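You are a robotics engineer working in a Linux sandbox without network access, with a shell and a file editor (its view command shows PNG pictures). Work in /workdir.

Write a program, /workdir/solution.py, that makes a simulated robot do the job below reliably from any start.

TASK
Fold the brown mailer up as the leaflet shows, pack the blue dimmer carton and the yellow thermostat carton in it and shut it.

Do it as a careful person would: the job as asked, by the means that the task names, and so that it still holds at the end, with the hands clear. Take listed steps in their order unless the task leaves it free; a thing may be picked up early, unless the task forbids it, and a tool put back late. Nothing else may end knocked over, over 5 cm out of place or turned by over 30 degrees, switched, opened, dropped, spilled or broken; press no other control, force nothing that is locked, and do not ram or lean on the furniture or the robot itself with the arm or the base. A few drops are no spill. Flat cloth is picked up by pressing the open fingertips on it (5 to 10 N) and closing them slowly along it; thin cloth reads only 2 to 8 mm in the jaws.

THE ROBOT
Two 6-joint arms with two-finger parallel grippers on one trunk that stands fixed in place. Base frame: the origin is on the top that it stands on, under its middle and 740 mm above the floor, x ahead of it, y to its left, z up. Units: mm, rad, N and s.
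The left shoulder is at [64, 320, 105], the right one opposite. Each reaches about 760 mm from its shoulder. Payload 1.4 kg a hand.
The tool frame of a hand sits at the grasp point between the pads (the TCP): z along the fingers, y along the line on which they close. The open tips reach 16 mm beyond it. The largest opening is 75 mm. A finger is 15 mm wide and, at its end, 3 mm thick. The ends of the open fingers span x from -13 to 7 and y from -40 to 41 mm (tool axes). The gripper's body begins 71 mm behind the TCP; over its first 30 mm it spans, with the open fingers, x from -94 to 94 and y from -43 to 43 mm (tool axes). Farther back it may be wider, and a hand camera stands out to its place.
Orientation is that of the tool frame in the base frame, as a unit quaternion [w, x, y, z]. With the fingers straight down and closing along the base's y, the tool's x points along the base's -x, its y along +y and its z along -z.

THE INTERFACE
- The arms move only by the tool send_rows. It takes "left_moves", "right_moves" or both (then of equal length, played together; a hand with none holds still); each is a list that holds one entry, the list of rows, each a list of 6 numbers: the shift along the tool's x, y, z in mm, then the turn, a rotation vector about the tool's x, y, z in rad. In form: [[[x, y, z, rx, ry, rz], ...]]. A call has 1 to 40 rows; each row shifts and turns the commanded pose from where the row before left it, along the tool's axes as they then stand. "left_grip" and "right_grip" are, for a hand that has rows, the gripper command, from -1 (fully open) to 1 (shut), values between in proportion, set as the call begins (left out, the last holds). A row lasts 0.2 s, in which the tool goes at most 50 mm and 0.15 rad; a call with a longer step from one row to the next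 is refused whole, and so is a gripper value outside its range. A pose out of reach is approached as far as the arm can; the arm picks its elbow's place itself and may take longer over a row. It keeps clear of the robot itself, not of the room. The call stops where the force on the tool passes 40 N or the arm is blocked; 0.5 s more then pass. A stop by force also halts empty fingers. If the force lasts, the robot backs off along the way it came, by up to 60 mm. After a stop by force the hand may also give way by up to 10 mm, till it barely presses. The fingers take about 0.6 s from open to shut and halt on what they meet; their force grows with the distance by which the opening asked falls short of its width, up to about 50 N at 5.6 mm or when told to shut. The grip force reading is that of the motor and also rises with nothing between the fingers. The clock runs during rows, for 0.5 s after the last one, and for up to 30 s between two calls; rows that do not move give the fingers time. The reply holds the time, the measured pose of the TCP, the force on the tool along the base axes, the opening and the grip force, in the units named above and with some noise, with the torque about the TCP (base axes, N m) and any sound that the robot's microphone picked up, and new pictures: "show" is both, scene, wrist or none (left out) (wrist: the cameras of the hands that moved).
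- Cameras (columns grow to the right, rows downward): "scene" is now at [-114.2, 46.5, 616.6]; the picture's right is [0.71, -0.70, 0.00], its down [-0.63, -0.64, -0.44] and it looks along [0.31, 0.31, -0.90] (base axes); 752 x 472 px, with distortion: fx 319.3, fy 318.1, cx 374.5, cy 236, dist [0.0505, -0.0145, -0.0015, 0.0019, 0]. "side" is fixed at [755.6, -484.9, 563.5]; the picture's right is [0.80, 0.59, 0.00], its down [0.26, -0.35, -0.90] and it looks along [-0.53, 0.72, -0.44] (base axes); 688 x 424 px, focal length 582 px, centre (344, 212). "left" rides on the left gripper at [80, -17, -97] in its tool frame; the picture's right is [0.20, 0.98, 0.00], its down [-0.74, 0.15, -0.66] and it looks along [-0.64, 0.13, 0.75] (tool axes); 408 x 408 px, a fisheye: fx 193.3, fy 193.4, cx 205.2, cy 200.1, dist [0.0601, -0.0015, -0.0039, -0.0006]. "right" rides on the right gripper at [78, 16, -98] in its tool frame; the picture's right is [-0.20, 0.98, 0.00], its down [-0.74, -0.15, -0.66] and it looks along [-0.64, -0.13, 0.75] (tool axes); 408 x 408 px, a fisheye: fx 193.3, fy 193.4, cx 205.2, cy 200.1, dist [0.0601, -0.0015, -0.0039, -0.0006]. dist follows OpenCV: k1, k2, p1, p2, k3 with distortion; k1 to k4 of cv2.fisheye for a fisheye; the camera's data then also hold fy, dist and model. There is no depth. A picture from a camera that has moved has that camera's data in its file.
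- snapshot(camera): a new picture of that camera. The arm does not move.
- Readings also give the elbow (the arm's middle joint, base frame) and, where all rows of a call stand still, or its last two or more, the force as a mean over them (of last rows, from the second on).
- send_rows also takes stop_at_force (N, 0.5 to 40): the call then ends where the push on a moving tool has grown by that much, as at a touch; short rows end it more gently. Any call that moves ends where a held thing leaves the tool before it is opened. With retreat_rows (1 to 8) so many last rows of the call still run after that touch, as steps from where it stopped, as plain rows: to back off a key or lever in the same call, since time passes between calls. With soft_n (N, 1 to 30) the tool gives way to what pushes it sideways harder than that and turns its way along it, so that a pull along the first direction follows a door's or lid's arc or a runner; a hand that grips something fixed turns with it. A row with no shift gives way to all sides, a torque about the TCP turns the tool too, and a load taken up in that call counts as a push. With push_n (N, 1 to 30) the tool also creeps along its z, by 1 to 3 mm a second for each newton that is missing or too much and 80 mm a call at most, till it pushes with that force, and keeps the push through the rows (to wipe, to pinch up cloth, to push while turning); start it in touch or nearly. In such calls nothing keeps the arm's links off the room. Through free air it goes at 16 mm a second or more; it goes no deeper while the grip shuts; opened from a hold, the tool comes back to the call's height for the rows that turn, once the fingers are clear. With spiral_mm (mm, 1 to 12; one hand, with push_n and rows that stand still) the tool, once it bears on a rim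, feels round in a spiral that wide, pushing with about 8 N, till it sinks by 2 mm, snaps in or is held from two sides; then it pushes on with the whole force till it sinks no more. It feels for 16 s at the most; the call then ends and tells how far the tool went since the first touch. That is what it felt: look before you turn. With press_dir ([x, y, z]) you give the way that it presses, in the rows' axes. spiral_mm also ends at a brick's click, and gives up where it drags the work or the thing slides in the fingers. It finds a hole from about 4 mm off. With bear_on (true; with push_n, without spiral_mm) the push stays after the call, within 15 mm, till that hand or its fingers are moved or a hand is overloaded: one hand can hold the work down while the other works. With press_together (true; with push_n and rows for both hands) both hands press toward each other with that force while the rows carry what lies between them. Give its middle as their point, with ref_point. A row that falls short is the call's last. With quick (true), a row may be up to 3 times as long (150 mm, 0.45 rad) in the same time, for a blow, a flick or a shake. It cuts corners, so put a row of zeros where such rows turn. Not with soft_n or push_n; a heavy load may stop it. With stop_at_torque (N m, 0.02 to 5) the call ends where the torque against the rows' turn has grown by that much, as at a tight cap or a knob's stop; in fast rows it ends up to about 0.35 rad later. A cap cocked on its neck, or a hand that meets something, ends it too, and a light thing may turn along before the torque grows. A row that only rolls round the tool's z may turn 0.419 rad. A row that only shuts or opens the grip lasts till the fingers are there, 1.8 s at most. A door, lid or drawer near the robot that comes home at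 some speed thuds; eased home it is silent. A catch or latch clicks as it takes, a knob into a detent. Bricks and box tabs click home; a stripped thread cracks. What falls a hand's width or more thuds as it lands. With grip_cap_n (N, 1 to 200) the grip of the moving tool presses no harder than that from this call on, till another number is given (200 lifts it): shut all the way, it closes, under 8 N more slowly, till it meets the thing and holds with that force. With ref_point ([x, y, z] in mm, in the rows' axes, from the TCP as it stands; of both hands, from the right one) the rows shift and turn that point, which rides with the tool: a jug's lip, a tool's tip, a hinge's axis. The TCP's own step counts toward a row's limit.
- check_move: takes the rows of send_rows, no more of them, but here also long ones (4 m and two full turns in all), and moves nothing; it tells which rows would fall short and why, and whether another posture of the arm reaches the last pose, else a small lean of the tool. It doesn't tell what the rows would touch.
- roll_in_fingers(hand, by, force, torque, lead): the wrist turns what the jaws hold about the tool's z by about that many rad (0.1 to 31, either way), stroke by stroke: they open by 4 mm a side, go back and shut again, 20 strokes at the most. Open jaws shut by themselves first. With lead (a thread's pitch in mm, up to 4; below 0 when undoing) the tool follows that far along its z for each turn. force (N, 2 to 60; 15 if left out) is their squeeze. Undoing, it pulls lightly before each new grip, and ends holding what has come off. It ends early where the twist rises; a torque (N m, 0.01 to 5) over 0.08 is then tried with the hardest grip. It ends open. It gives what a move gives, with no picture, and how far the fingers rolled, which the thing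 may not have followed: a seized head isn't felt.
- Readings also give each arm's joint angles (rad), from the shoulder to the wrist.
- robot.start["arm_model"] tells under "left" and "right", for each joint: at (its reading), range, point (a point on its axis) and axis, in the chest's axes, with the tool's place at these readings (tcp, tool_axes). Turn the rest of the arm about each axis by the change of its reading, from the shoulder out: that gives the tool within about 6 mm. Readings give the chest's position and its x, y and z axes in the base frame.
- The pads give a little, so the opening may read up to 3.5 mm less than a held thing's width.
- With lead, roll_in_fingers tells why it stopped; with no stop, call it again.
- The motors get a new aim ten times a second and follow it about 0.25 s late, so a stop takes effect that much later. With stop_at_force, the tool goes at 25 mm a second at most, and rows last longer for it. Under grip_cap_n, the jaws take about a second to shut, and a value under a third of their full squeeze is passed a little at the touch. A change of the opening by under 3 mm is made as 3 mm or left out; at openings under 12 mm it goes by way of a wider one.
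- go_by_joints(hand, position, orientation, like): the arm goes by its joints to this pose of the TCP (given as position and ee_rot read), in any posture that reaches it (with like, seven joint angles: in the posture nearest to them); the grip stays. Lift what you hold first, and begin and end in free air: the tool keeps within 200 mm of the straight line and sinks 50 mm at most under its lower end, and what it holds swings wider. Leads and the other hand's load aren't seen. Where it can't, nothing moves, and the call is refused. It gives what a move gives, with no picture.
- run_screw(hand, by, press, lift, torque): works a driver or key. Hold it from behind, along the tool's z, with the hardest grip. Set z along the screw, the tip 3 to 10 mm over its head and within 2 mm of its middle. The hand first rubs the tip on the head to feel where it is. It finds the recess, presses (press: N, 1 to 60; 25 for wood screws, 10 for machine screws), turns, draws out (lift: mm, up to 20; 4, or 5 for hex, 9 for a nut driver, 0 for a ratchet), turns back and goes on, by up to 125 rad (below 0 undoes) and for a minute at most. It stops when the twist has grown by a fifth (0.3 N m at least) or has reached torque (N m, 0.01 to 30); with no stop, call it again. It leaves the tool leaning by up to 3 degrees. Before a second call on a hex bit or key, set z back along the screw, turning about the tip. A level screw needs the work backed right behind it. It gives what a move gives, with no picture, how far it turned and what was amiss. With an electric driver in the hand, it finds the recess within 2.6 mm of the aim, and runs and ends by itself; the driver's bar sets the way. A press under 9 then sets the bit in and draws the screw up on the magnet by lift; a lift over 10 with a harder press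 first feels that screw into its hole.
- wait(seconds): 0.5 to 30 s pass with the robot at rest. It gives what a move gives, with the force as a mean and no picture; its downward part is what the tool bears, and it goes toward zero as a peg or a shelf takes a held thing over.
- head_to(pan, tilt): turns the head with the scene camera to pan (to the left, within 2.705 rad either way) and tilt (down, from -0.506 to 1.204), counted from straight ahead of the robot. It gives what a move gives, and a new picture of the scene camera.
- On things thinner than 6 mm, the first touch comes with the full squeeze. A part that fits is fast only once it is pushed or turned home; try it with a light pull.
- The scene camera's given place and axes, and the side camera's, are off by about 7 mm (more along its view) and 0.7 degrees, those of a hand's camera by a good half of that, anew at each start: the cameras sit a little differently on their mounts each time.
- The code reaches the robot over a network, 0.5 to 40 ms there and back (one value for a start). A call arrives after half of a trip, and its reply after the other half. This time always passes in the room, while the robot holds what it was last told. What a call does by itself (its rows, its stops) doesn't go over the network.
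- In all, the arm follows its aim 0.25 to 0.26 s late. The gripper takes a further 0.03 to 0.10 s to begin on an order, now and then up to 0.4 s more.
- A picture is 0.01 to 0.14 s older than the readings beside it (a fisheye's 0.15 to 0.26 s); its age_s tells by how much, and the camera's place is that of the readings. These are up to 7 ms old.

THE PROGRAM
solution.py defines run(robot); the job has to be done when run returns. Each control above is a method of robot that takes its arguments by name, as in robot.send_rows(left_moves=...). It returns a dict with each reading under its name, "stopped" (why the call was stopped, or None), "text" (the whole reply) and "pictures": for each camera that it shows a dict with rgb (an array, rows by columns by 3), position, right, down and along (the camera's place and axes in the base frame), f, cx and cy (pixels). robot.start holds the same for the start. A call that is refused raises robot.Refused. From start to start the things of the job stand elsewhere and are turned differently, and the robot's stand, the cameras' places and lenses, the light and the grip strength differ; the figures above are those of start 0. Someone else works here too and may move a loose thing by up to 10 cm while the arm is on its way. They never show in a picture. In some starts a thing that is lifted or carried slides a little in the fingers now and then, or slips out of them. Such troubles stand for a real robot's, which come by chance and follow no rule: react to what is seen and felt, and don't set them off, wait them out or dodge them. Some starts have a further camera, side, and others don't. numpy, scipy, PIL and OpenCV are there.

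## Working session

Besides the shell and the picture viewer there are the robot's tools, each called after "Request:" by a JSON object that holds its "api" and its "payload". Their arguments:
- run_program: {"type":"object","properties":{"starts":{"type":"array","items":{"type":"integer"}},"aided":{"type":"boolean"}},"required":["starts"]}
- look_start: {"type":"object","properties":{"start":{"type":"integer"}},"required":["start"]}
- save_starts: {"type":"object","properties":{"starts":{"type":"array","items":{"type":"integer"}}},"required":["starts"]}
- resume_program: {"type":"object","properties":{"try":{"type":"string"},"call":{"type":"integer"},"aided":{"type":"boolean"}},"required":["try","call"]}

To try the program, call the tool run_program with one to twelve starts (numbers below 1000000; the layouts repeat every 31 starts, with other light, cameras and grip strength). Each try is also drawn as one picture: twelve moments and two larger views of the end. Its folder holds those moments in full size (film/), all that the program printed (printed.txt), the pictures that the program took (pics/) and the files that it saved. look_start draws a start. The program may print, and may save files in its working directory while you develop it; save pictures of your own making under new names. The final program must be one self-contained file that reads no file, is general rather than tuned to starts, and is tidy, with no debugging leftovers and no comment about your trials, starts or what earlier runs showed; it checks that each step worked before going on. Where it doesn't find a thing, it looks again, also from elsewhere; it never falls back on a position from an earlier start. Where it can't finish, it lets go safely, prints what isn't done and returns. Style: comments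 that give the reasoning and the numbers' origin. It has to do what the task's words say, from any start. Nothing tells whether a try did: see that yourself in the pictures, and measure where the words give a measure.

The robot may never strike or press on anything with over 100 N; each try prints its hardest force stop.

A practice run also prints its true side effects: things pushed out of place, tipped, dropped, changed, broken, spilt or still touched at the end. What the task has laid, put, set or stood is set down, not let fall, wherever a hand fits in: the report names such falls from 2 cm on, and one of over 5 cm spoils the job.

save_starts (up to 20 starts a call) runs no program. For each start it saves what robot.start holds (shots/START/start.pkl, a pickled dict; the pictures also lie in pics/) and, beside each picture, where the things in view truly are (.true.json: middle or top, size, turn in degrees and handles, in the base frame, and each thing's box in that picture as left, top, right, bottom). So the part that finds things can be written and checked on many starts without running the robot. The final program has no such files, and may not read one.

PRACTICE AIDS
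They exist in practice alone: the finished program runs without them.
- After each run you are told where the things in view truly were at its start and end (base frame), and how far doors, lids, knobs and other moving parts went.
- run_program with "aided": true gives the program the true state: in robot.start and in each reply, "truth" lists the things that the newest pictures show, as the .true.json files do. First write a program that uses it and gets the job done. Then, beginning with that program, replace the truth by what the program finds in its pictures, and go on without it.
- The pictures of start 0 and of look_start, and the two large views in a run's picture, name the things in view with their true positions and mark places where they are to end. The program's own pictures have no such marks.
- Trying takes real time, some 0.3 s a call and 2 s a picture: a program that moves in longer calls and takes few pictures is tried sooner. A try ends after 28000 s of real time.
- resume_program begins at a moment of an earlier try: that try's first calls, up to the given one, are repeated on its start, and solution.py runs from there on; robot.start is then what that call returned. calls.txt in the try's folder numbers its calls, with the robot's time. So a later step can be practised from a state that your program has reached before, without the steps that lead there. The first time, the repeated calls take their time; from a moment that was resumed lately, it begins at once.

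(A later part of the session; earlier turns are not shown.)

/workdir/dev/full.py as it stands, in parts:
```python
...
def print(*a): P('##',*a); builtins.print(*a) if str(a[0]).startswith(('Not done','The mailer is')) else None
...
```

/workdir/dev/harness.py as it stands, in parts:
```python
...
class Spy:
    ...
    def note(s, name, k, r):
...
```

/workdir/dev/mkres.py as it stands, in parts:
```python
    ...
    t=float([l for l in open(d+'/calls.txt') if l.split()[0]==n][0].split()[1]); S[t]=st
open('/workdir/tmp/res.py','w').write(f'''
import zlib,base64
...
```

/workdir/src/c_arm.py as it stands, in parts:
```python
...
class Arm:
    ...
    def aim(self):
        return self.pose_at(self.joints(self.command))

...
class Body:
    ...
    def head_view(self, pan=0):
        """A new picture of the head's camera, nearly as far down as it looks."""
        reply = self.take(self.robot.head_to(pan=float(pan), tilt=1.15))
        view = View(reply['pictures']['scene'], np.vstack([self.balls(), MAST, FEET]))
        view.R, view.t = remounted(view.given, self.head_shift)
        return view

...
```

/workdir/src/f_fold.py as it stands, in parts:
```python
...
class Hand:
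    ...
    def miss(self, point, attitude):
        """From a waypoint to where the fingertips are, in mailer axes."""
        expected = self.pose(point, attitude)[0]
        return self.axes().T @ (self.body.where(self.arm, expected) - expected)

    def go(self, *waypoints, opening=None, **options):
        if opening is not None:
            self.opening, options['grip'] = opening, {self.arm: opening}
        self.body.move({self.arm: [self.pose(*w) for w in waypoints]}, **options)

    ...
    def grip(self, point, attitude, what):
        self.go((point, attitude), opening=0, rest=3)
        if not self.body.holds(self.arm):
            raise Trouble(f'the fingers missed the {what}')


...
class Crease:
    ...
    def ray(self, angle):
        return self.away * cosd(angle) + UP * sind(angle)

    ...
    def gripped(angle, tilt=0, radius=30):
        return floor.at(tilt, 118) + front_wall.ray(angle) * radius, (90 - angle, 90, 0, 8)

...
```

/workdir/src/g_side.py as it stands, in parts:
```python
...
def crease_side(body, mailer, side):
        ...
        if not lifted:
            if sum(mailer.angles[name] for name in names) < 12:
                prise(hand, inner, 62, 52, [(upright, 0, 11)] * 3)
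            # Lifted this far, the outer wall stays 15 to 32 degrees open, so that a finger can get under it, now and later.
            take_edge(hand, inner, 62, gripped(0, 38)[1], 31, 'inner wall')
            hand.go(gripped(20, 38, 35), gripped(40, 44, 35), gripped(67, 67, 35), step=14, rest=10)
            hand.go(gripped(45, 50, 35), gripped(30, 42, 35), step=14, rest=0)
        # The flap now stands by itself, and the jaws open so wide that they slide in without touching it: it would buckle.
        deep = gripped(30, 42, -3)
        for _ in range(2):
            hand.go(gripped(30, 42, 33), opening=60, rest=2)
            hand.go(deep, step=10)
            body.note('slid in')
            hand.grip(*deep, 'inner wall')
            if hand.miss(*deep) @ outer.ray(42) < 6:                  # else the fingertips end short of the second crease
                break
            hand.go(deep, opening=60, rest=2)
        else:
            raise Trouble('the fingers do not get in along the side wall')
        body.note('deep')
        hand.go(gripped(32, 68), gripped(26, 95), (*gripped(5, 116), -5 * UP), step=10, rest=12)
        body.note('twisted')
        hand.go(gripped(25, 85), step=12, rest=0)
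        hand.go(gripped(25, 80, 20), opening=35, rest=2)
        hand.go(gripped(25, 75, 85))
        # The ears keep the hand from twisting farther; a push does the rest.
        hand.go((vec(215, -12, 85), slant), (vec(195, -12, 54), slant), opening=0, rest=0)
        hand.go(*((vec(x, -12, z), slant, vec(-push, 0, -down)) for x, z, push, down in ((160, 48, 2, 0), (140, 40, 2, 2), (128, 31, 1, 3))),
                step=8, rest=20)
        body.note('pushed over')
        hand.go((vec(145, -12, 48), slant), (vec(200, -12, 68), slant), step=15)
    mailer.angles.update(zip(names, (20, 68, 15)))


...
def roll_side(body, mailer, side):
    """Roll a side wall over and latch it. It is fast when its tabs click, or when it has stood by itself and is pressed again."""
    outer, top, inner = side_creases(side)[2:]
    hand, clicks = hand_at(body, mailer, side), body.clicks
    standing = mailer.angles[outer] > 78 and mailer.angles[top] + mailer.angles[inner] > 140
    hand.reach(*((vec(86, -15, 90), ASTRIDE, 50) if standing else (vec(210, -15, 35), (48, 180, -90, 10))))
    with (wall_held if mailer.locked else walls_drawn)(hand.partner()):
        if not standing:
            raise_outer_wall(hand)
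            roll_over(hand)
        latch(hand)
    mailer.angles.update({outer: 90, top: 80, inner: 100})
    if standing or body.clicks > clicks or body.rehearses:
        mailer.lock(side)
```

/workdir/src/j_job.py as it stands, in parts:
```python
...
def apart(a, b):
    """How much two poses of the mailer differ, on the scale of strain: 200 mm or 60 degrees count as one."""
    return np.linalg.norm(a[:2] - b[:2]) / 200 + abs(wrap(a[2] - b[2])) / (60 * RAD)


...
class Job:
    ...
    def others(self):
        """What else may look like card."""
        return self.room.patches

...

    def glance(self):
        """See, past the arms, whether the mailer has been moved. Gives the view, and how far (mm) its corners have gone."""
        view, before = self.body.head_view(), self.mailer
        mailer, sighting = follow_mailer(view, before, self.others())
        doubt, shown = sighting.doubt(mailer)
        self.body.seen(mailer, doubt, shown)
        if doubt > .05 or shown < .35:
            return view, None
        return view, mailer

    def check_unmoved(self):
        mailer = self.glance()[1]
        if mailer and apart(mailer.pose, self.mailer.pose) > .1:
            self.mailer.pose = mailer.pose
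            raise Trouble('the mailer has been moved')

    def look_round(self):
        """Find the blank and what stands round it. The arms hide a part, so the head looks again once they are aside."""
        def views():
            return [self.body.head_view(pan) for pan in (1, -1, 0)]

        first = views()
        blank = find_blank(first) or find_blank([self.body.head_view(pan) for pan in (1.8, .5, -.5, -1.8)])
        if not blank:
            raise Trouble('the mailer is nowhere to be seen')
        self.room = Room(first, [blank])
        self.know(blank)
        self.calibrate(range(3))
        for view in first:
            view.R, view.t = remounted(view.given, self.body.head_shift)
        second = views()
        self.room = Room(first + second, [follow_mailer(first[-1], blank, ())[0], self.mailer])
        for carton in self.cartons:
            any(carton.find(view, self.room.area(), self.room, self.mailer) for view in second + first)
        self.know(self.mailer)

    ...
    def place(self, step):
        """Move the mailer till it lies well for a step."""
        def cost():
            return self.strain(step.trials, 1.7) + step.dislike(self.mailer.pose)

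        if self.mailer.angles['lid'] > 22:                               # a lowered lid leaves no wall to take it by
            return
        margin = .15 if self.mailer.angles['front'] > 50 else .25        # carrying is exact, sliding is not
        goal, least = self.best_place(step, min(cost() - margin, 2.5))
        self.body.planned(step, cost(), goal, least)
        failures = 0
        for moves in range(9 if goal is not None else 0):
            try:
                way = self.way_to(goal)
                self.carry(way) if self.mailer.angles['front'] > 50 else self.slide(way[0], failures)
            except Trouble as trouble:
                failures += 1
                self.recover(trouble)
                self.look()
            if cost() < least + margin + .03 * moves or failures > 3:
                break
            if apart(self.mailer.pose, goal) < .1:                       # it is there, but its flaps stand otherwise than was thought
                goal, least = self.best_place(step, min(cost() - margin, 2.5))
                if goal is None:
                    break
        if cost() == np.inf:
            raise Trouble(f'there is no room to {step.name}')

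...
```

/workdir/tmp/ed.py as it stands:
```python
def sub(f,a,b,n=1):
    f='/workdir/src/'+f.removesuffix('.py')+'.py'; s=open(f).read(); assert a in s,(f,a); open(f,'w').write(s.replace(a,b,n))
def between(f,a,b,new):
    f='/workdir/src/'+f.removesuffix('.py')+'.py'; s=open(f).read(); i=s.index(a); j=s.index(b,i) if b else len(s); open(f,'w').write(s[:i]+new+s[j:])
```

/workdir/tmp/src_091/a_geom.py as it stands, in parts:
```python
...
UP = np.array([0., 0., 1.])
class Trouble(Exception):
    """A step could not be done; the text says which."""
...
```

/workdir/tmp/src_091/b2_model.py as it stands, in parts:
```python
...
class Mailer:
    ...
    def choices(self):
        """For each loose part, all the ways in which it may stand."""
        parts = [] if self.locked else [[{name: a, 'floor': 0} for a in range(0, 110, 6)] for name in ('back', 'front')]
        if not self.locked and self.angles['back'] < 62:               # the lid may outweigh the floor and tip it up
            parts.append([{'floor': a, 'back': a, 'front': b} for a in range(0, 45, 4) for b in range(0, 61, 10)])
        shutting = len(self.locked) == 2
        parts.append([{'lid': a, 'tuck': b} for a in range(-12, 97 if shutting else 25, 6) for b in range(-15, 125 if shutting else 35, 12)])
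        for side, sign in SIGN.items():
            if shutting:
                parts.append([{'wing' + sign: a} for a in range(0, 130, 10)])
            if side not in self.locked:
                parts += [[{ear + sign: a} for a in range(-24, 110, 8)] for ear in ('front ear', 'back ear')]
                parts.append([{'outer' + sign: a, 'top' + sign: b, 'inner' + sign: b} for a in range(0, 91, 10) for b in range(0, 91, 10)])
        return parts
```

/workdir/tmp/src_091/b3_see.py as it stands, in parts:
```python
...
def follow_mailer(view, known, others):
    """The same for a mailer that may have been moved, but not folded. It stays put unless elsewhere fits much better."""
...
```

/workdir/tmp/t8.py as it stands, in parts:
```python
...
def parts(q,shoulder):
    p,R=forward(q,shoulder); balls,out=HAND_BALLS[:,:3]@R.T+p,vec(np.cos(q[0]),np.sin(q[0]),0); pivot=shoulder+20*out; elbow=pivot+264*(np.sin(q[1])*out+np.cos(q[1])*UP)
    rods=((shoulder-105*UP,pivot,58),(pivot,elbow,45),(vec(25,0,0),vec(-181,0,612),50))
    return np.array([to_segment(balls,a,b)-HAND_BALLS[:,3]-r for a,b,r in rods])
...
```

```bash
cd /workdir; cat > tmp/t9.py <<'E'
import re,glob,sys,numpy as np
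R={}
for f in sum((glob.glob(f'runs/{a}*/out.txt') for a in sys.argv[1:]),[]):
    last=None; step=None
    for l in open(f):
        if l.startswith('=='): step=' '.join(l.split()[3:6]); step=re.sub('left|right(?! the)','',step); continue
        m=re.match(r'( *)(\d+) t\d+ seen .* d([\d.]+) s([\d.]+) e\[ *(\S+) +(\S+) *\] (\S+)',l)
        if not m: continue
        e=np.array([float(x) for x in m.groups()[4:]])
        if not m[1]: last=e if float(m[3])<.01 else None; step=None
        elif last is not None and step and float(m[3])<.05 and float(m[4])>.35: R.setdefault(step,[]).append([*(e-last),float(m[4])]); step=None
for k,v in R.items():
    v=np.array(v); print(k.ljust(22),len(v),'rms',np.sqrt((v[:,:3]**2).mean(0)).round(1),'max',abs(v[:,:3]).max(0).round(1),'shown',v[:,3].min(),np.median(v[:,3]))
E
python3 tmp/t9.py 084 088 091 093
```

```text
raise the back         27 rms [0.6 0.6 0.4] max [1.5 1.6 0.8] shown 0.89 0.93
raise the front        31 rms [0.5 0.7 0.1] max [1.7 3.4 0.3] shown 0.39 0.51
fold the               78 rms [1.2 0.6 0.2] max [9.2 2.7 1. ] shown 0.6 0.79
crease the             55 rms [0.2 0.3 0.1] max [0.7 0.7 0.5] shown 0.6 0.78
right the long         29 rms [0.2 0.3 0.1] max [0.7 0.6 0.4] shown 0.64 0.78
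roll the               116 rms [0.4 0.5 0.2] max [2.6 1.5 1. ] shown 0.47 0.79
pack the blue          2 rms [0.7 0.3 0.2] max [0.8 0.4 0.2] shown 0.39 0.395
pack the yellow        3 rms [0.9 0.3 0.1] max [1.  0.5 0.1] shown 0.38 0.43
fold the wings         3 rms [0.1 0.2 0.1] max [0.1 0.3 0.1] shown 0.9 0.9
lower the lid          3 rms [0.3 0.4 0.3] max [0.4 0.6 0.3] shown 0.84 0.84
press the lid          3 rms [0.2 0.3 0.2] max [0.3 0.4 0.3] shown 0.86 0.86
tuck the lid           3 rms [0.1 0.3 0.2] max [0.1 0.4 0.3] shown 0.79 0.81
```

```bash
cd /workdir; cat > tmp/e2.py <<'E'
import sys; sys.path.insert(0,'/workdir/tmp')
from ed import *
G='g_side'
between(G,'''        deep = gripped(30, 42, -3)
''','''        body.note('twisted')''','''        hand.go(gripped(30, 42, 33), opening=60, rest=2)
        for _ in range(3):
            deep, twisted = gripped(30, 42, -3), gripped(26, 76)
            hand.go(deep, step=10)
            hand.grip(*deep, 'inner wall')
            if hand.miss(*deep) @ outer.ray(42) > 6:                  # the second crease would take the twist
                raise Trouble('the fingers do not get in along the side wall')
            # The crease gives when the hand is some 15 mm off its aim. A grip that reaches over it by 5 mm lifts the outer wall instead.
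            hand.go(twisted, step=10, rest=2)
            body.note('half twisted')
            if hand.miss(*twisted) @ outer.ray(130) < 27:
                break
            hand.go(deep, step=12, rest=0)
            hand.go(deep, opening=60, rest=2)
            outer.point[0] += 6
        else:
            raise Trouble('the side wall does not bend at its top')
        hand.go(gripped(22, 95), (*gripped(5, 116), -5 * UP), step=10, rest=12)
''')
sub('b2_model',"""                parts.append([{'outer' + sign: a, 'top' + sign: b, 'inner' + sign: b} for a in range(0, 91, 10) for b in range(0, 91, 10)])
""","""                # The two creases at a side wall's top lie so close that only the sum of their angles shows.
                parts.append([{'outer' + sign: a, 'top' + sign: b / 2, 'inner' + sign: b / 2}
                              for a in range(0, 91, 10) for b in range(0, 181 if a > 60 else 131, 10)])
""")
sub(G,"(20, 68, 15)","(22, 42, 42)")
sub(G,"mailer.angles.update({outer: 90, top: 80, inner: 100})","mailer.angles.update({outer: 90, top: 90, inner: 90})")
J='j_job'
between(J,'''    def glance(self):''','''    def look_round''','''    def glance(self):
        """A picture past the arms, and the mailer where it lies in it; None if too little of it shows."""
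        view = self.body.head_view()
        mailer, sighting = follow_mailer(view, self.mailer, self.others())
        doubt, shown = sighting.doubt(mailer)
        self.body.seen(mailer, doubt, shown)
        return view, mailer if doubt < .05 and shown > .35 else None

    def check_unmoved(self):
        """The hands follow a small shift of the mailer. After a larger one (20 mm or 6 degrees) they have to begin anew."""
        mailer = self.glance()[1]
        if mailer:
            before, self.mailer.pose = self.mailer.pose, mailer.pose
            if apart(before, mailer.pose) > .1:
                raise Trouble('the mailer has been moved')

''')
sub(J,"if self.mailer.angles['lid'] > 22:                               # a lowered","if len(self.mailer.locked) == 2 and self.mailer.angles['lid'] > 22:         # a lowered")
E
python3 tmp/e2.py; for s in 39 14 46 2; do echo "-- $s"; grep -v "^   [0-9]* t[0-9]* seen\|^survey\|plan.*here [0-9.]* cpu" runs/091_start$s/out.txt | sed -n '/raise the front wall #1/,/crease the/p' | cut -c1-170; done
```

```text
-- 39
== 104 t228 raise the front wall #1
124 t287 seen [286. -14.] -167 d0.000 s1.00 e[1.2 2.3] -0.1 f87 b91 fe+-12 be+-37 fe--13 be--24
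   plan fold the left ears in: here inf -> [295. -20. -90.] 0.35 cpu24
133 t315 seen [294. -20.] -90 d0.000 s1.00 e[2.2 1.2] 0.6 f85 b90 fe+-12 be+-38 fe--12 be--38
== 133 t315 fold the left ears in #1
  !! call 139 fold the left ears in: left hand out of reach, approached as far as the arm can: row 5 (row 5: the arm would meet the robot's body; short by 6.0 mm and 0.0 
171 t386 seen [301. -25.] -97 d0.000 s1.00 e[0.4 1.8] -0.1 f68 b87 fe+-11 be+-38 fe-95 be--39
== 171 t386 fold the left ears in #2
193 t435 seen [306. -28.] -100 d0.000 s1.00 e[0.6 1.8] -0.1 f67 b82 fe+-10 be+-38 fe-96 be-80
   plan fold the right ears in: here 0.88 -> [295.   0. -90.] 0.30 cpu44
202 t458 seen [297.  -3.] -90 d0.000 s1.00 e[-0.7  1.1] -0.3 f67 b81 fe+-10 be+-39 fe-95 be-79
== 202 t458 fold the right ears in #1
235 t524 seen [298.  -3.] -90 d0.000 s1.00 e[0.3 2.1] -0.1 f70 b69 fe+89 be+82 fe-96 be-80
== 235 t524 crease the left side wall #1
-- 14
== 115 t243 raise the front wall #1
134 t302 seen [284. -18.] -169 d0.000 s1.00 e[ 1.3 -0.7] 0.1 f90 b92 fe+-29 be+-34 fe--31 be--17 o--7 t-8
   plan fold the right ears in: here inf -> [ 295.    0. -100.] 0.38 cpu24
143 t331 seen [295.   4.] -101 d0.000 s1.00 e[ 1.9 -0.4] 0.2 f88 b90 fe+-31 be+-34 fe--32 be--35
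== 143 t331 fold the right ears in #1
179 t402 seen [316.  24.] -87 d0.000 s1.00 e[ 1.5 -1.6] -0.1 f86 b84 fe+10 be+-34 fe--30 be--36
   plan fold the right ears in: here 0.80 -> [295.  20. -90.] 0.35 cpu37
188 t425 seen [300.  22.] -90 d0.000 s1.00 e[ 1.9 -1.3] 0.5 f83 b84 fe+10 be+-35 fe--31 be--35
== 188 t425 fold the right ears in #2
219 t490 seen [301.  21.] -89 d0.009 s1.00 e[ 1.9 -2.4] 0.1 f77 b69 fe+90(86) be+83(79) fe--28 be--36
   plan fold the left ears in: here 1.22 -> [280. -20. -90.] 0.36 cpu50
228 t514 seen [280. -18.] -90 d0.000 s1.00 e[ 2.1 -1.7] -0.2 f75 b69 fe+90(86) be+82 fe--24 be--36
== 228 t514 fold the left ears in #1
261 t582 seen [284. -19.] -93 d0.000 s1.00 e[ 2.1 -0.5] -0.3 f73 b74 fe+89 be+81 fe-85 be-78 w-9
   plan crease the right side wall: here 1.36 -> [295.   0. -90.] 0.30 cpu63
-- 46
== 104 t260 raise the front wall #1
123 t320 seen [ 260. -110.] -177 d0.002 s1.00 e[ 4.7 -0. ] 0.1 f91 b89 be+-33 fe--36 be--26(-33) i-7
   plan fold the left ears in: here inf -> [ 325. -180.  -70.] 0.92 cpu57
132 t358 seen [ 323. -184.] -70 d0.004 s1.00 e[6.3 0.2] -0.3 f89 b91 fe+-55(-59) be+-34 w+10 fe--38 be--30
== 132 t358 fold the left ears in #1
  !! call 153 fold the left ears in: stopped in row 8 (right hand): the force on the tool passed its limit at 40 N (the readings are from after the stop); the commanded p
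## stopped in row 8 (right hand): the force on the tool passed its limit at 40 N (the readings are from after the stop); the commanded pose is now the measured one
164 t417 seen [381. -21.] -86 d0.019 s0.83 e[20.8  1.9] -8.4 TILT10 f82(75) b69 t42 fe+-30(-59) be+-49 i+-14(0) w+6 fe--12(66) be--15(-27)
   plan fold the left ears in: here inf -> [ 205. -120. -100.] 0.76 cpu72
## the mailer has been moved
171 t441 seen [369. -62.] -76 d0.012 s0.86 e[17.4 -3.8] -6.7 TILT9 f80(76) b67 t7 fe+-46(-59) be+-55(-28) i+-26(0) w+-4(10) fe-70 be--15(-27) o--7(-1) w--20(-1)
## the fingers missed the front wall
180 t467 seen [358. -65.] -76 d0.012 s0.88 e[16.3 -6.3] -7.3 TILT8 f87(80) b69 fe+-46(-58) be+-58(-28) o+13(1) t+-8(-0) i+-35(0) w+-9(10) fe-68 be--15(-25) o--8(-1) i-6(-
## the mailer has been moved
187 t490 seen [ 352. -100.] -73 d0.001 s0.93 e[ 9.3 -2.1] -1.7 TILT3 f82 b77 fe+-55 be+-38(-28) t+7(-0) i+-24(0) w+4(10) fe-62 w--6
196 t519 seen [ 222. -118.] -96 d0.000 s0.99 e[ 5.7 -0.1] -0.2 f79 b79 fe+-37 be+-30 w+8 fe-62 be--27
205 t544 seen [ 223. -121.] -97 d0.000 s0.99 e[6.  0.3] 0.5 f77 b79 fe+-36 be+-29 w+9 fe-62 be--27
214 t570 seen [ 219. -121.] -95 d0.000 s0.99 e[ 6.1 -0.4] 0.6 f77 b80 fe+-36 be+-29 w+9 fe-61 be--28
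223 t597 seen [ 218. -121.] -96 d0.000 s0.99 e[6.3 0.3] 0.4 f77 b80 fe+-34 be+-29 w+9 fe-62 be--28
== 223 t597 fold the left ears in #2
256 t666 seen [ 218. -122.] -95 d0.000 s0.99 e[6.2 0.2] -0.4 f79 b80 fe+-37 be+-30 w+8 fe-84 be-86
   plan fold the right ears in: here inf -> [235.  20. -90.] 0.46 cpu128
265 t693 seen [236.  18.] -90 d0.000 s0.82 e[5.8 0.1] 0.0 f77 b81 l-6 fe+-41 be+-29 w+9 fe-86 be-86
== 265 t693 fold the right ears in #1
297 t760 seen [235.  19.] -90 d0.001 s0.83 e[5.4 0. ] -0.2 f73 b71 l-10 t6 fe+83 be+77 w+31 fe-87 be-87
   plan crease the left side wall: here inf -> [ 265. -100.  -80.] 0.79 cpu147
-- 2
== 103 t247 raise the front wall #1
125 t299 seen [204.  86.] -12 d0.001 s1.00 e[-0.1  0. ] 0.3 f84 b88 fe+-11 be+-26 be--25
   plan fold the right ears in: here inf -> [ 295.    0. -100.] 0.38 cpu29
134 t329 seen [296.   2.] -100 d0.000 s0.83 e[-1.1  1. ] 0.1 f83 b86 t-12 fe+-10 be+-25 be--26
== 134 t329 fold the right ears in #1
168 t398 seen [319.  15.] -84 d0.001 s0.80 e[-1.6 -1.1] -0.1 f81 b83 be+-26 be--25
   plan fold the right ears in: here inf -> [ 295.    0. -100.] 0.38 cpu44
177 t422 seen [300.   3.] -99 d0.002 s0.80 e[-0.9  1.3] -0.2 f79 b84 be+-25 be--26
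186 t444 seen [298.   1.] -99 d0.002 s0.80 e[-1.2  1.8] -0.4 f78 b84 be+-24 be--27
== 186 t444 fold the right ears in #2
223 t515 seen [320.  17.] -84 d0.001 s0.79 e[-1.8 -1.1] 0.0 f80 b82 be+-26 be--25
   plan fold the right ears in: here inf -> [235.  20. -90.] 0.46 cpu65
232 t539 seen [240.  19.] -90 d0.001 s0.88 e[-0.9 -0.1] -0.2 f78 b82 be+-26 be--26
== 232 t539 fold the right ears in #3
269 t610 seen [256.  42.] -74 d0.002 s0.90 e[-1.3 -0.8] 0.7 f74 b80 fe+17 be+-26 be--27
   plan fold the right ears in: here inf -> [235.  20. -90.] 0.47 cpu79
278 t635 seen [235.  23.] -89 d0.001 s0.89 e[-1.5  0.5] -0.3 f72 b79 fe+14 be+-26 be--27
== 278 t635 fold the right ears in #4
309 t700 seen [236.  23.] -89 d0.002 s0.88 e[-0.8 -0.2] -0.0 f71 b77 fe+83 be+87 be--26
   plan fold the left ears in: here 1.81 -> [280. -20. -90.] 0.36 cpu92
318 t724 seen [276. -18.] -90 d0.002 s0.82 e[-1.2  0.6] -0.1 f70 b76 fe+83 be+86 be--27
== 318 t724 fold the left ears in #1
349 t790 seen [276. -18.] -90 d0.005 s0.78 e[-0.7  0.8] -0.1 f70 b69 fe+82 be+86 fe-86 be-81
   plan crease the right side wall: here 0.74 -> [280.   0. -90.] 0.34 cpu107
```

```bash
cd /workdir && ls src dev tmp | head -150 && wc -l src/*.py && cat b.sh
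```

```text
dev:
arm.py
cal0.py
cam.py
coll.py
common.py
e1.py
e2.py
fit0.py
full.py
h0.py
h1.py
harness.py
kin.py
mkres.py
sheet.py
x1.py
x10.py
x11.py
x2.py
x3.py
x3b.py
x4.py
x5.py
x6.py
x7.py
x8.py
x9.py

src:
a_geom.py
b2_model.py
b3_see.py
b4_room.py
b_flat.py
c_arm.py
d_cal.py
e_drag.py
f_fold.py
g_side.py
h_pack.py
i_lid.py
j_job.py

tmp:
D.pkl
a.png
b.png
cal.pkl
cal1.py
cal2.py
cal3.py
col.py
cr.py
d1.txt
d2.txt
data.py
dbg.py
dry
dry.py
e1.py
e2.py
e3.py
ed.py
feas.py
fing.py
fing2.py
fitc.py
g.py
g2.py
g3.py
g4.py
g5.py
gap.py
geo.py
gf.py
hand.py
i_lid_fork.py
kfit.py
lb.py
lg.py
lg2.sh
log.pkl
m0.png
m1.png
out.txt
pr.py
q.py
r1.py
r2.py
reach.py
reh.py
rep.py
res.py
s.png
s1.png
solution_088.py
src_084
src_088
src_091
src_ctx10
src_ctx4
state103.pkl
state105.pkl
state106.pkl
state110.pkl
state112.pkl
state115.pkl
state118.pkl
state120.pkl
state124.pkl
state127.pkl
state130.pkl
state132.pkl
state140.pkl
state148.pkl
state149.pkl
state157.pkl
state169.pkl
state188.pkl
state200.pkl
state202.pkl
state207.pkl
state222.pkl
state233.pkl
state235.pkl
state236.pkl
state256.pkl
state261.pkl
state284.pkl
state360.pkl
state405.pkl
state408.pkl
state409.pkl
state413.pkl
state454.pkl
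state470.pkl
state501.pkl
state503.pkl
state504.pkl
state512.pkl
state516.pkl
state519.pkl
state526.pkl
state535.pkl
state537.pkl
state538.pkl
state541.pkl
state542.pkl
state545.pkl
   253 src/a_geom.py
   104 src/b2_model.py
   190 src/b3_see.py
   122 src/b4_room.py
   119 src/b_flat.py
   307 src/c_arm.py
    80 src/d_cal.py
    66 src/e_drag.py
   311 src/f_fold.py
   204 src/g_side.py
    50 src/h_pack.py
   142 src/i_lid.py
   403 src/j_job.py
  2351 total
#!/bin/bash
# b.sh [extra python line] : dev build of the whole job
cd /workdir; cat src/*.py dev/harness.py dev/full.py > solution.py
for a in "$@"; do if [ -f "$a" ]; then cat "$a" >> solution.py; else echo "$a" >> solution.py; fi; done; python3 -m py_compile solution.py
```

```bash
cd /workdir && cat src/g_side.py
```

```text
# ------------------------------------------------------------------ the double side walls

ASTRIDE = (0, None, -90, 15)                                    # a finger on either side of a side wall


@contextmanager
def floor_held(holder):
    """A hand bears on the floor meanwhile. It leans away, since two upright hands need 175 mm between them."""
    point, leaning = vec(-25, -10, 4), (20, 0, -90, 15)
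    holder.reach(point + vec(-10, 0, 85), leaning)
    holder.bear(point, leaning, -25 * UP)
    yield
    holder.go((point, leaning), (point + vec(-10, 0, 85), leaning))


@contextmanager
def walls_drawn(holder):
    """A hand holds both long walls upright meanwhile. At rest they may stand 10 degrees open, and then the ears' corners
    are too high for the side wall to close over. Both far ears fit in one grip, and stroked down they pull the walls in."""
    across = (0, None, -90, 27)
    holder.reach(vec(-90, 4, 115), across, 20)
    holder.go((vec(-90, 4, 74), across), step=15, rest=0)             # the jaws open only inside the far side's inner wall
    holder.go((vec(-99, 4, 72), across), opening=48, rest=1)
    lag = holder.follow((vec(-99, 4, 50), across), (vec(-96, 4, 22), across), step=15)
    holder.go((vec(-91, 4, 22) + lag, across), opening=0, rest=6, grip_cap_n=6)
    holder.body.note('gripped ears')
    holder.go((vec(-91, 4, 2) + lag, across), step=3, rest=2)
    holder.go((vec(-91, 4, -2) + lag, across), opening=0, rest=4, grip_cap_n=200)
    holder.body.note('drawn')
    yield
    holder.go((vec(-95, 4, 14), across), opening=40, rest=2)
    holder.go((vec(-98, 4, 90), across))


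@contextmanager
def wall_held(holder):
    """A hand grips the finished side wall meanwhile, and bears down on it."""
    point, across = vec(-90, -12, 35), (0, None, -90, 32)
    holder.reach(point + 55 * UP, across, 40)
    holder.go((point, across), step=15, rest=0)
    holder.grip(point, across, 'side wall')
    holder.go((point, across, -10 * UP))
    yield
    holder.go((point, across), opening=30, rest=2)
    holder.go((point + 55 * UP, across))


def fold_ears(body, mailer, side):
    """Sweep both ears of one side round past square, so far that they stay within reach of the outer wall."""
    def swept(end, angle, attitude, radius=44, behind=5, force=0):
        # Half way up and near the free end: lower, the fingertip wedges under the ear; higher, it tips the wall.
        ray, ahead = vec(cosd(angle), -end * sind(angle), 0), vec(-sind(angle), -end * cosd(angle), 0)
        return vec(90, end * 65, 35) + radius * ray - behind * ahead, attitude, force * ahead

    # The finger always leans 35 degrees or more away from the ear. Pressing the walls has left the ears bent back.
    angles = (0, 25, 50, 75, 100, 125, 148)
    front = [(tilt, toward, -90, 0) for tilt, toward in ((48, 125), (49, 135), (50, 150), (50, 167), (48, 178), (47, 178), (47, 178))]
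    back = [(50, 180, -90, 0), (50, 179, -91, 0), (49, 170, -98, 0), (48, 157, -106, 0), (46, 143, -114, 0), (44, 128, -115, 0), (44, 118, -115, 0)]
    hand = hand_at(body, mailer, side)
    hand.reach(vec(175, -40, 65), front[1])
    with floor_held(hand.partner()):
        for end, name, attitudes in zip((-1, 1), side_creases(side), (front, back)):
            if mailer.angles[name] < 70:
                first = min(mailer.angles[name], 0)
                hand.go((vec(178, 50 * end, 50), attitudes[0]), swept(end, first, attitudes[0], 80, 22),
                        swept(end, first, attitudes[0], 44, 22), step=20, rest=0)
                # A finger that lags is drawn toward the crease, where it has less leverage and lags still more.
                hand.follow(*(swept(end, a, attitude, force=3) for a, attitude in zip(angles, attitudes)), step=10)
                body.wait(2)
                hand.go(swept(end, 105, attitudes[4]), (vec(125, 8 * end, 52), attitudes[3]), (vec(175, 10, 60), back[0]), step=18, rest=0)
                mailer.angles[name] = 82


def right_walls(body, mailer, side):
    """Push the front and back walls upright again: a crease sticks anywhere within 18 degrees short of its rest."""
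    hand, low, ahead = hand_at(body, mailer, side), (50, 180, -90, 0), (40, 130, -90, 0)
    hand.reach(vec(165, 135, 105), low)
    with floor_held(hand.partner()):
        hand.go((vec(112, 135, 105), low), rest=0)
        hand.go((vec(112, 62, 108), low), step=12)
        body.note('back')
        hand.go((vec(112, 110, 105), low), (vec(170, 110, 115), low), (vec(160, -80, 115), ahead), (vec(85, -110, 60), ahead),
                (vec(75, -100, 48), ahead), rest=0)
        hand.go((vec(75, -60, 50), ahead, vec(0, 2, 0)), step=10)
        body.note('front')
        hand.go((vec(80, -95, 52), ahead), (vec(130, -110, 85), ahead), rest=0)
    mailer.angles.update(back=86, front=86)


def crease_side(body, mailer, side):
    """Break the first of the two creases at the top of a side wall. Its spring, and that of the second crease if that is
    left unbroken, is what later drives the tabs into their slots. So the inner wall is gripped right up to it, and bent up."""
    outer, inner, upright = Crease((93.3, -12), (1, 0)), Crease((161, -12), (1, 0)), (4, 180, -90, 3)

    def gripped(lift, angle, beyond=0):
        return outer.at(lift, 63) + outer.ray(angle) * beyond, (90 - angle, 180, -90, 8)

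    hand, slant, names = hand_at(body, mailer, side), (45, 180, -90, 8), side_creases(side)[2:]
    lifted = mailer.angles[names[0]] > 14                             # by an earlier try
    hand.reach(*((*gripped(30, 42, 100), 66) if lifted else (inner.at(0, 85) + 45 * UP, upright)))
    with floor_held(hand.partner()):
        if not lifted:
            if sum(mailer.angles[name] for name in names) < 12:
                prise(hand, inner, 62, 52, [(upright, 0, 11)] * 3)
            # Lifted this far, the outer wall stays 15 to 32 degrees open, so that a finger can get under it, now and later.
            take_edge(hand, inner, 62, gripped(0, 38)[1], 31, 'inner wall')
            hand.go(gripped(20, 38, 35), gripped(40, 44, 35), gripped(67, 67, 35), step=14, rest=10)
            hand.go(gripped(45, 50, 35), gripped(30, 42, 35), step=14, rest=0)
        # The flap now stands by itself, and the jaws open so wide that they slide in without touching it: it would buckle.
        hand.go(gripped(30, 42, 33), opening=60, rest=2)
        for _ in range(3):
            deep, twisted = gripped(30, 42, -3), gripped(26, 76)
            hand.go(deep, step=10)
            hand.grip(*deep, 'inner wall')
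            if hand.miss(*deep) @ outer.ray(42) > 6:                  # the second crease would take the twist
                raise Trouble('the fingers do not get in along the side wall')
            # The crease gives when the hand is some 15 mm off its aim. A grip that reaches over it by 5 mm lifts the outer wall instead.
            hand.go(twisted, step=10, rest=2)
            body.note('half twisted')
            if hand.miss(*twisted) @ outer.ray(130) < 27:
                break
            hand.go(deep, step=12, rest=0)
            hand.go(deep, opening=60, rest=2)
            outer.point[0] += 6
        else:
            raise Trouble('the side wall does not bend at its top')
        hand.go(gripped(22, 95), (*gripped(5, 116), -5 * UP), step=10, rest=12)
        body.note('twisted')
        hand.go(gripped(25, 85), step=12, rest=0)
        hand.go(gripped(25, 80, 20), opening=35, rest=2)
        hand.go(gripped(25, 75, 85))
        # The ears keep the hand from twisting farther; a push does the rest.
        hand.go((vec(215, -12, 85), slant), (vec(195, -12, 54), slant), opening=0, rest=0)
        hand.go(*((vec(x, -12, z), slant, vec(-push, 0, -down)) for x, z, push, down in ((160, 48, 2, 0), (140, 40, 2, 2), (128, 31, 1, 3))),
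                step=8, rest=20)
        body.note('pushed over')
        hand.go((vec(145, -12, 48), slant), (vec(200, -12, 68), slant), step=15)
    mailer.angles.update(zip(names, (22, 42, 42)))


def raise_outer_wall(hand):
    """Push the outer wall up from below; it falls back half way. Pushed higher up while it lies low, its top crease would give.
    The fingertips keep off the table on their way in, where they would dig in."""
    outer, low = Crease((93.3, -15), (1, 0)), (50, 180, -90, 8)
    hand.go(*((outer.at(0, radius) + z * UP, low) for radius, z in ((92, 14), (78, 6), (55, 6))), step=10, rest=0, opening=0)
    hand.go(*(outer.push(a, 52, low, 4) for a in (30, 50, 70, 85)), step=10, rest=8)
    hand.body.note('outer up')
    hand.go(outer.push(60, 52, low), (outer.at(25, 85), low), step=15, rest=0)


def roll_over(hand):
    """One finger keeps the outer wall upright, and the other rolls the inner wall down over the ears. That finger
    stays within 20 mm of the wall's top at first: there the first of the two creases bears much the greater moment."""
    slant = (45, 180, -90, 12)
    hand.go((vec(172, -15, 26), slant), opening=40, rest=2)
    hand.go(*((vec(x, -15, z), slant, vec(-push, 0, 0)) for x, z, push in ((146, 36, 2), (125, 41, 3), (104, 44, 3), (96, 44, 4))), step=10)
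    hand.body.note('up')
    if hand.miss(vec(96, -15, 44), slant)[2] > 15:
        raise Trouble('the fingers have slipped on to the side wall')
    for opening, x, z, tilt, push, down in ((34, 96, 47, 45, 4, 7), (30, 96, 45, 33, 3, 9), (30, 96, 42, 22, 3, 8), (48, 95, 38, 14, 3, 2),
                                            (38, 95, 26, 8, 3, 3), (31, 96, 18, 3, 0, 5), (26, 96, 13, 0, 0, 6)):
        waypoint = vec(x, -15, z), (tilt, 180, -90, 15)
        hand.go((*waypoint, vec(-push, 0, -down)), opening=opening, step=8, rest=2)
        if hand.miss(*waypoint)[2] > 28:
            raise Trouble('the inner wall does not go down')


def latch(hand):
    """Get the inner wall's two tabs into their slots. They drag on the floor and have to lift the wall by 3 mm, against the
    fingers' friction; only a hard pinch at the very foot does that. A light one, stroked down, then draws them in."""
    def at(z):
        return vec(90, -15, z), ASTRIDE

    for _ in range(3):
        hand.go(at(14), step=15, rest=0)
        hand.go(at(14), opening=0, rest=5)
        if hand.arm.opening < 12:                     # three layers of card read 9
            break
        hand.go(at(4), opening=hand.arm.opening + 8, rest=2)
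    hand.go(at(14), opening=0, rest=3, grip_cap_n=7)
    hand.go(at(-8), step=3, rest=2)
    hand.go(at(12), opening=30, rest=2, grip_cap_n=200)
    hand.go(at(85), rest=0)
    hand.go(at(78), opening=0, rest=2)
    hand.go(at(66), (*at(66), -18 * UP), step=5, rest=2)
    hand.go(at(66), at(90), step=15)


def roll_side(body, mailer, side):
    """Roll a side wall over and latch it. It is fast when its tabs click, or when it has stood by itself and is pressed again."""
    outer, top, inner = side_creases(side)[2:]
    hand, clicks = hand_at(body, mailer, side), body.clicks
    standing = mailer.angles[outer] > 78 and mailer.angles[top] + mailer.angles[inner] > 140
    hand.reach(*((vec(86, -15, 90), ASTRIDE, 50) if standing else (vec(210, -15, 35), (48, 180, -90, 10))))
    with (wall_held if mailer.locked else walls_drawn)(hand.partner()):
        if not standing:
            raise_outer_wall(hand)
            roll_over(hand)
        latch(hand)
    mailer.angles.update({outer: 90, top: 90, inner: 90})
    if standing or body.clicks > clicks or body.rehearses:
        mailer.lock(side)
```

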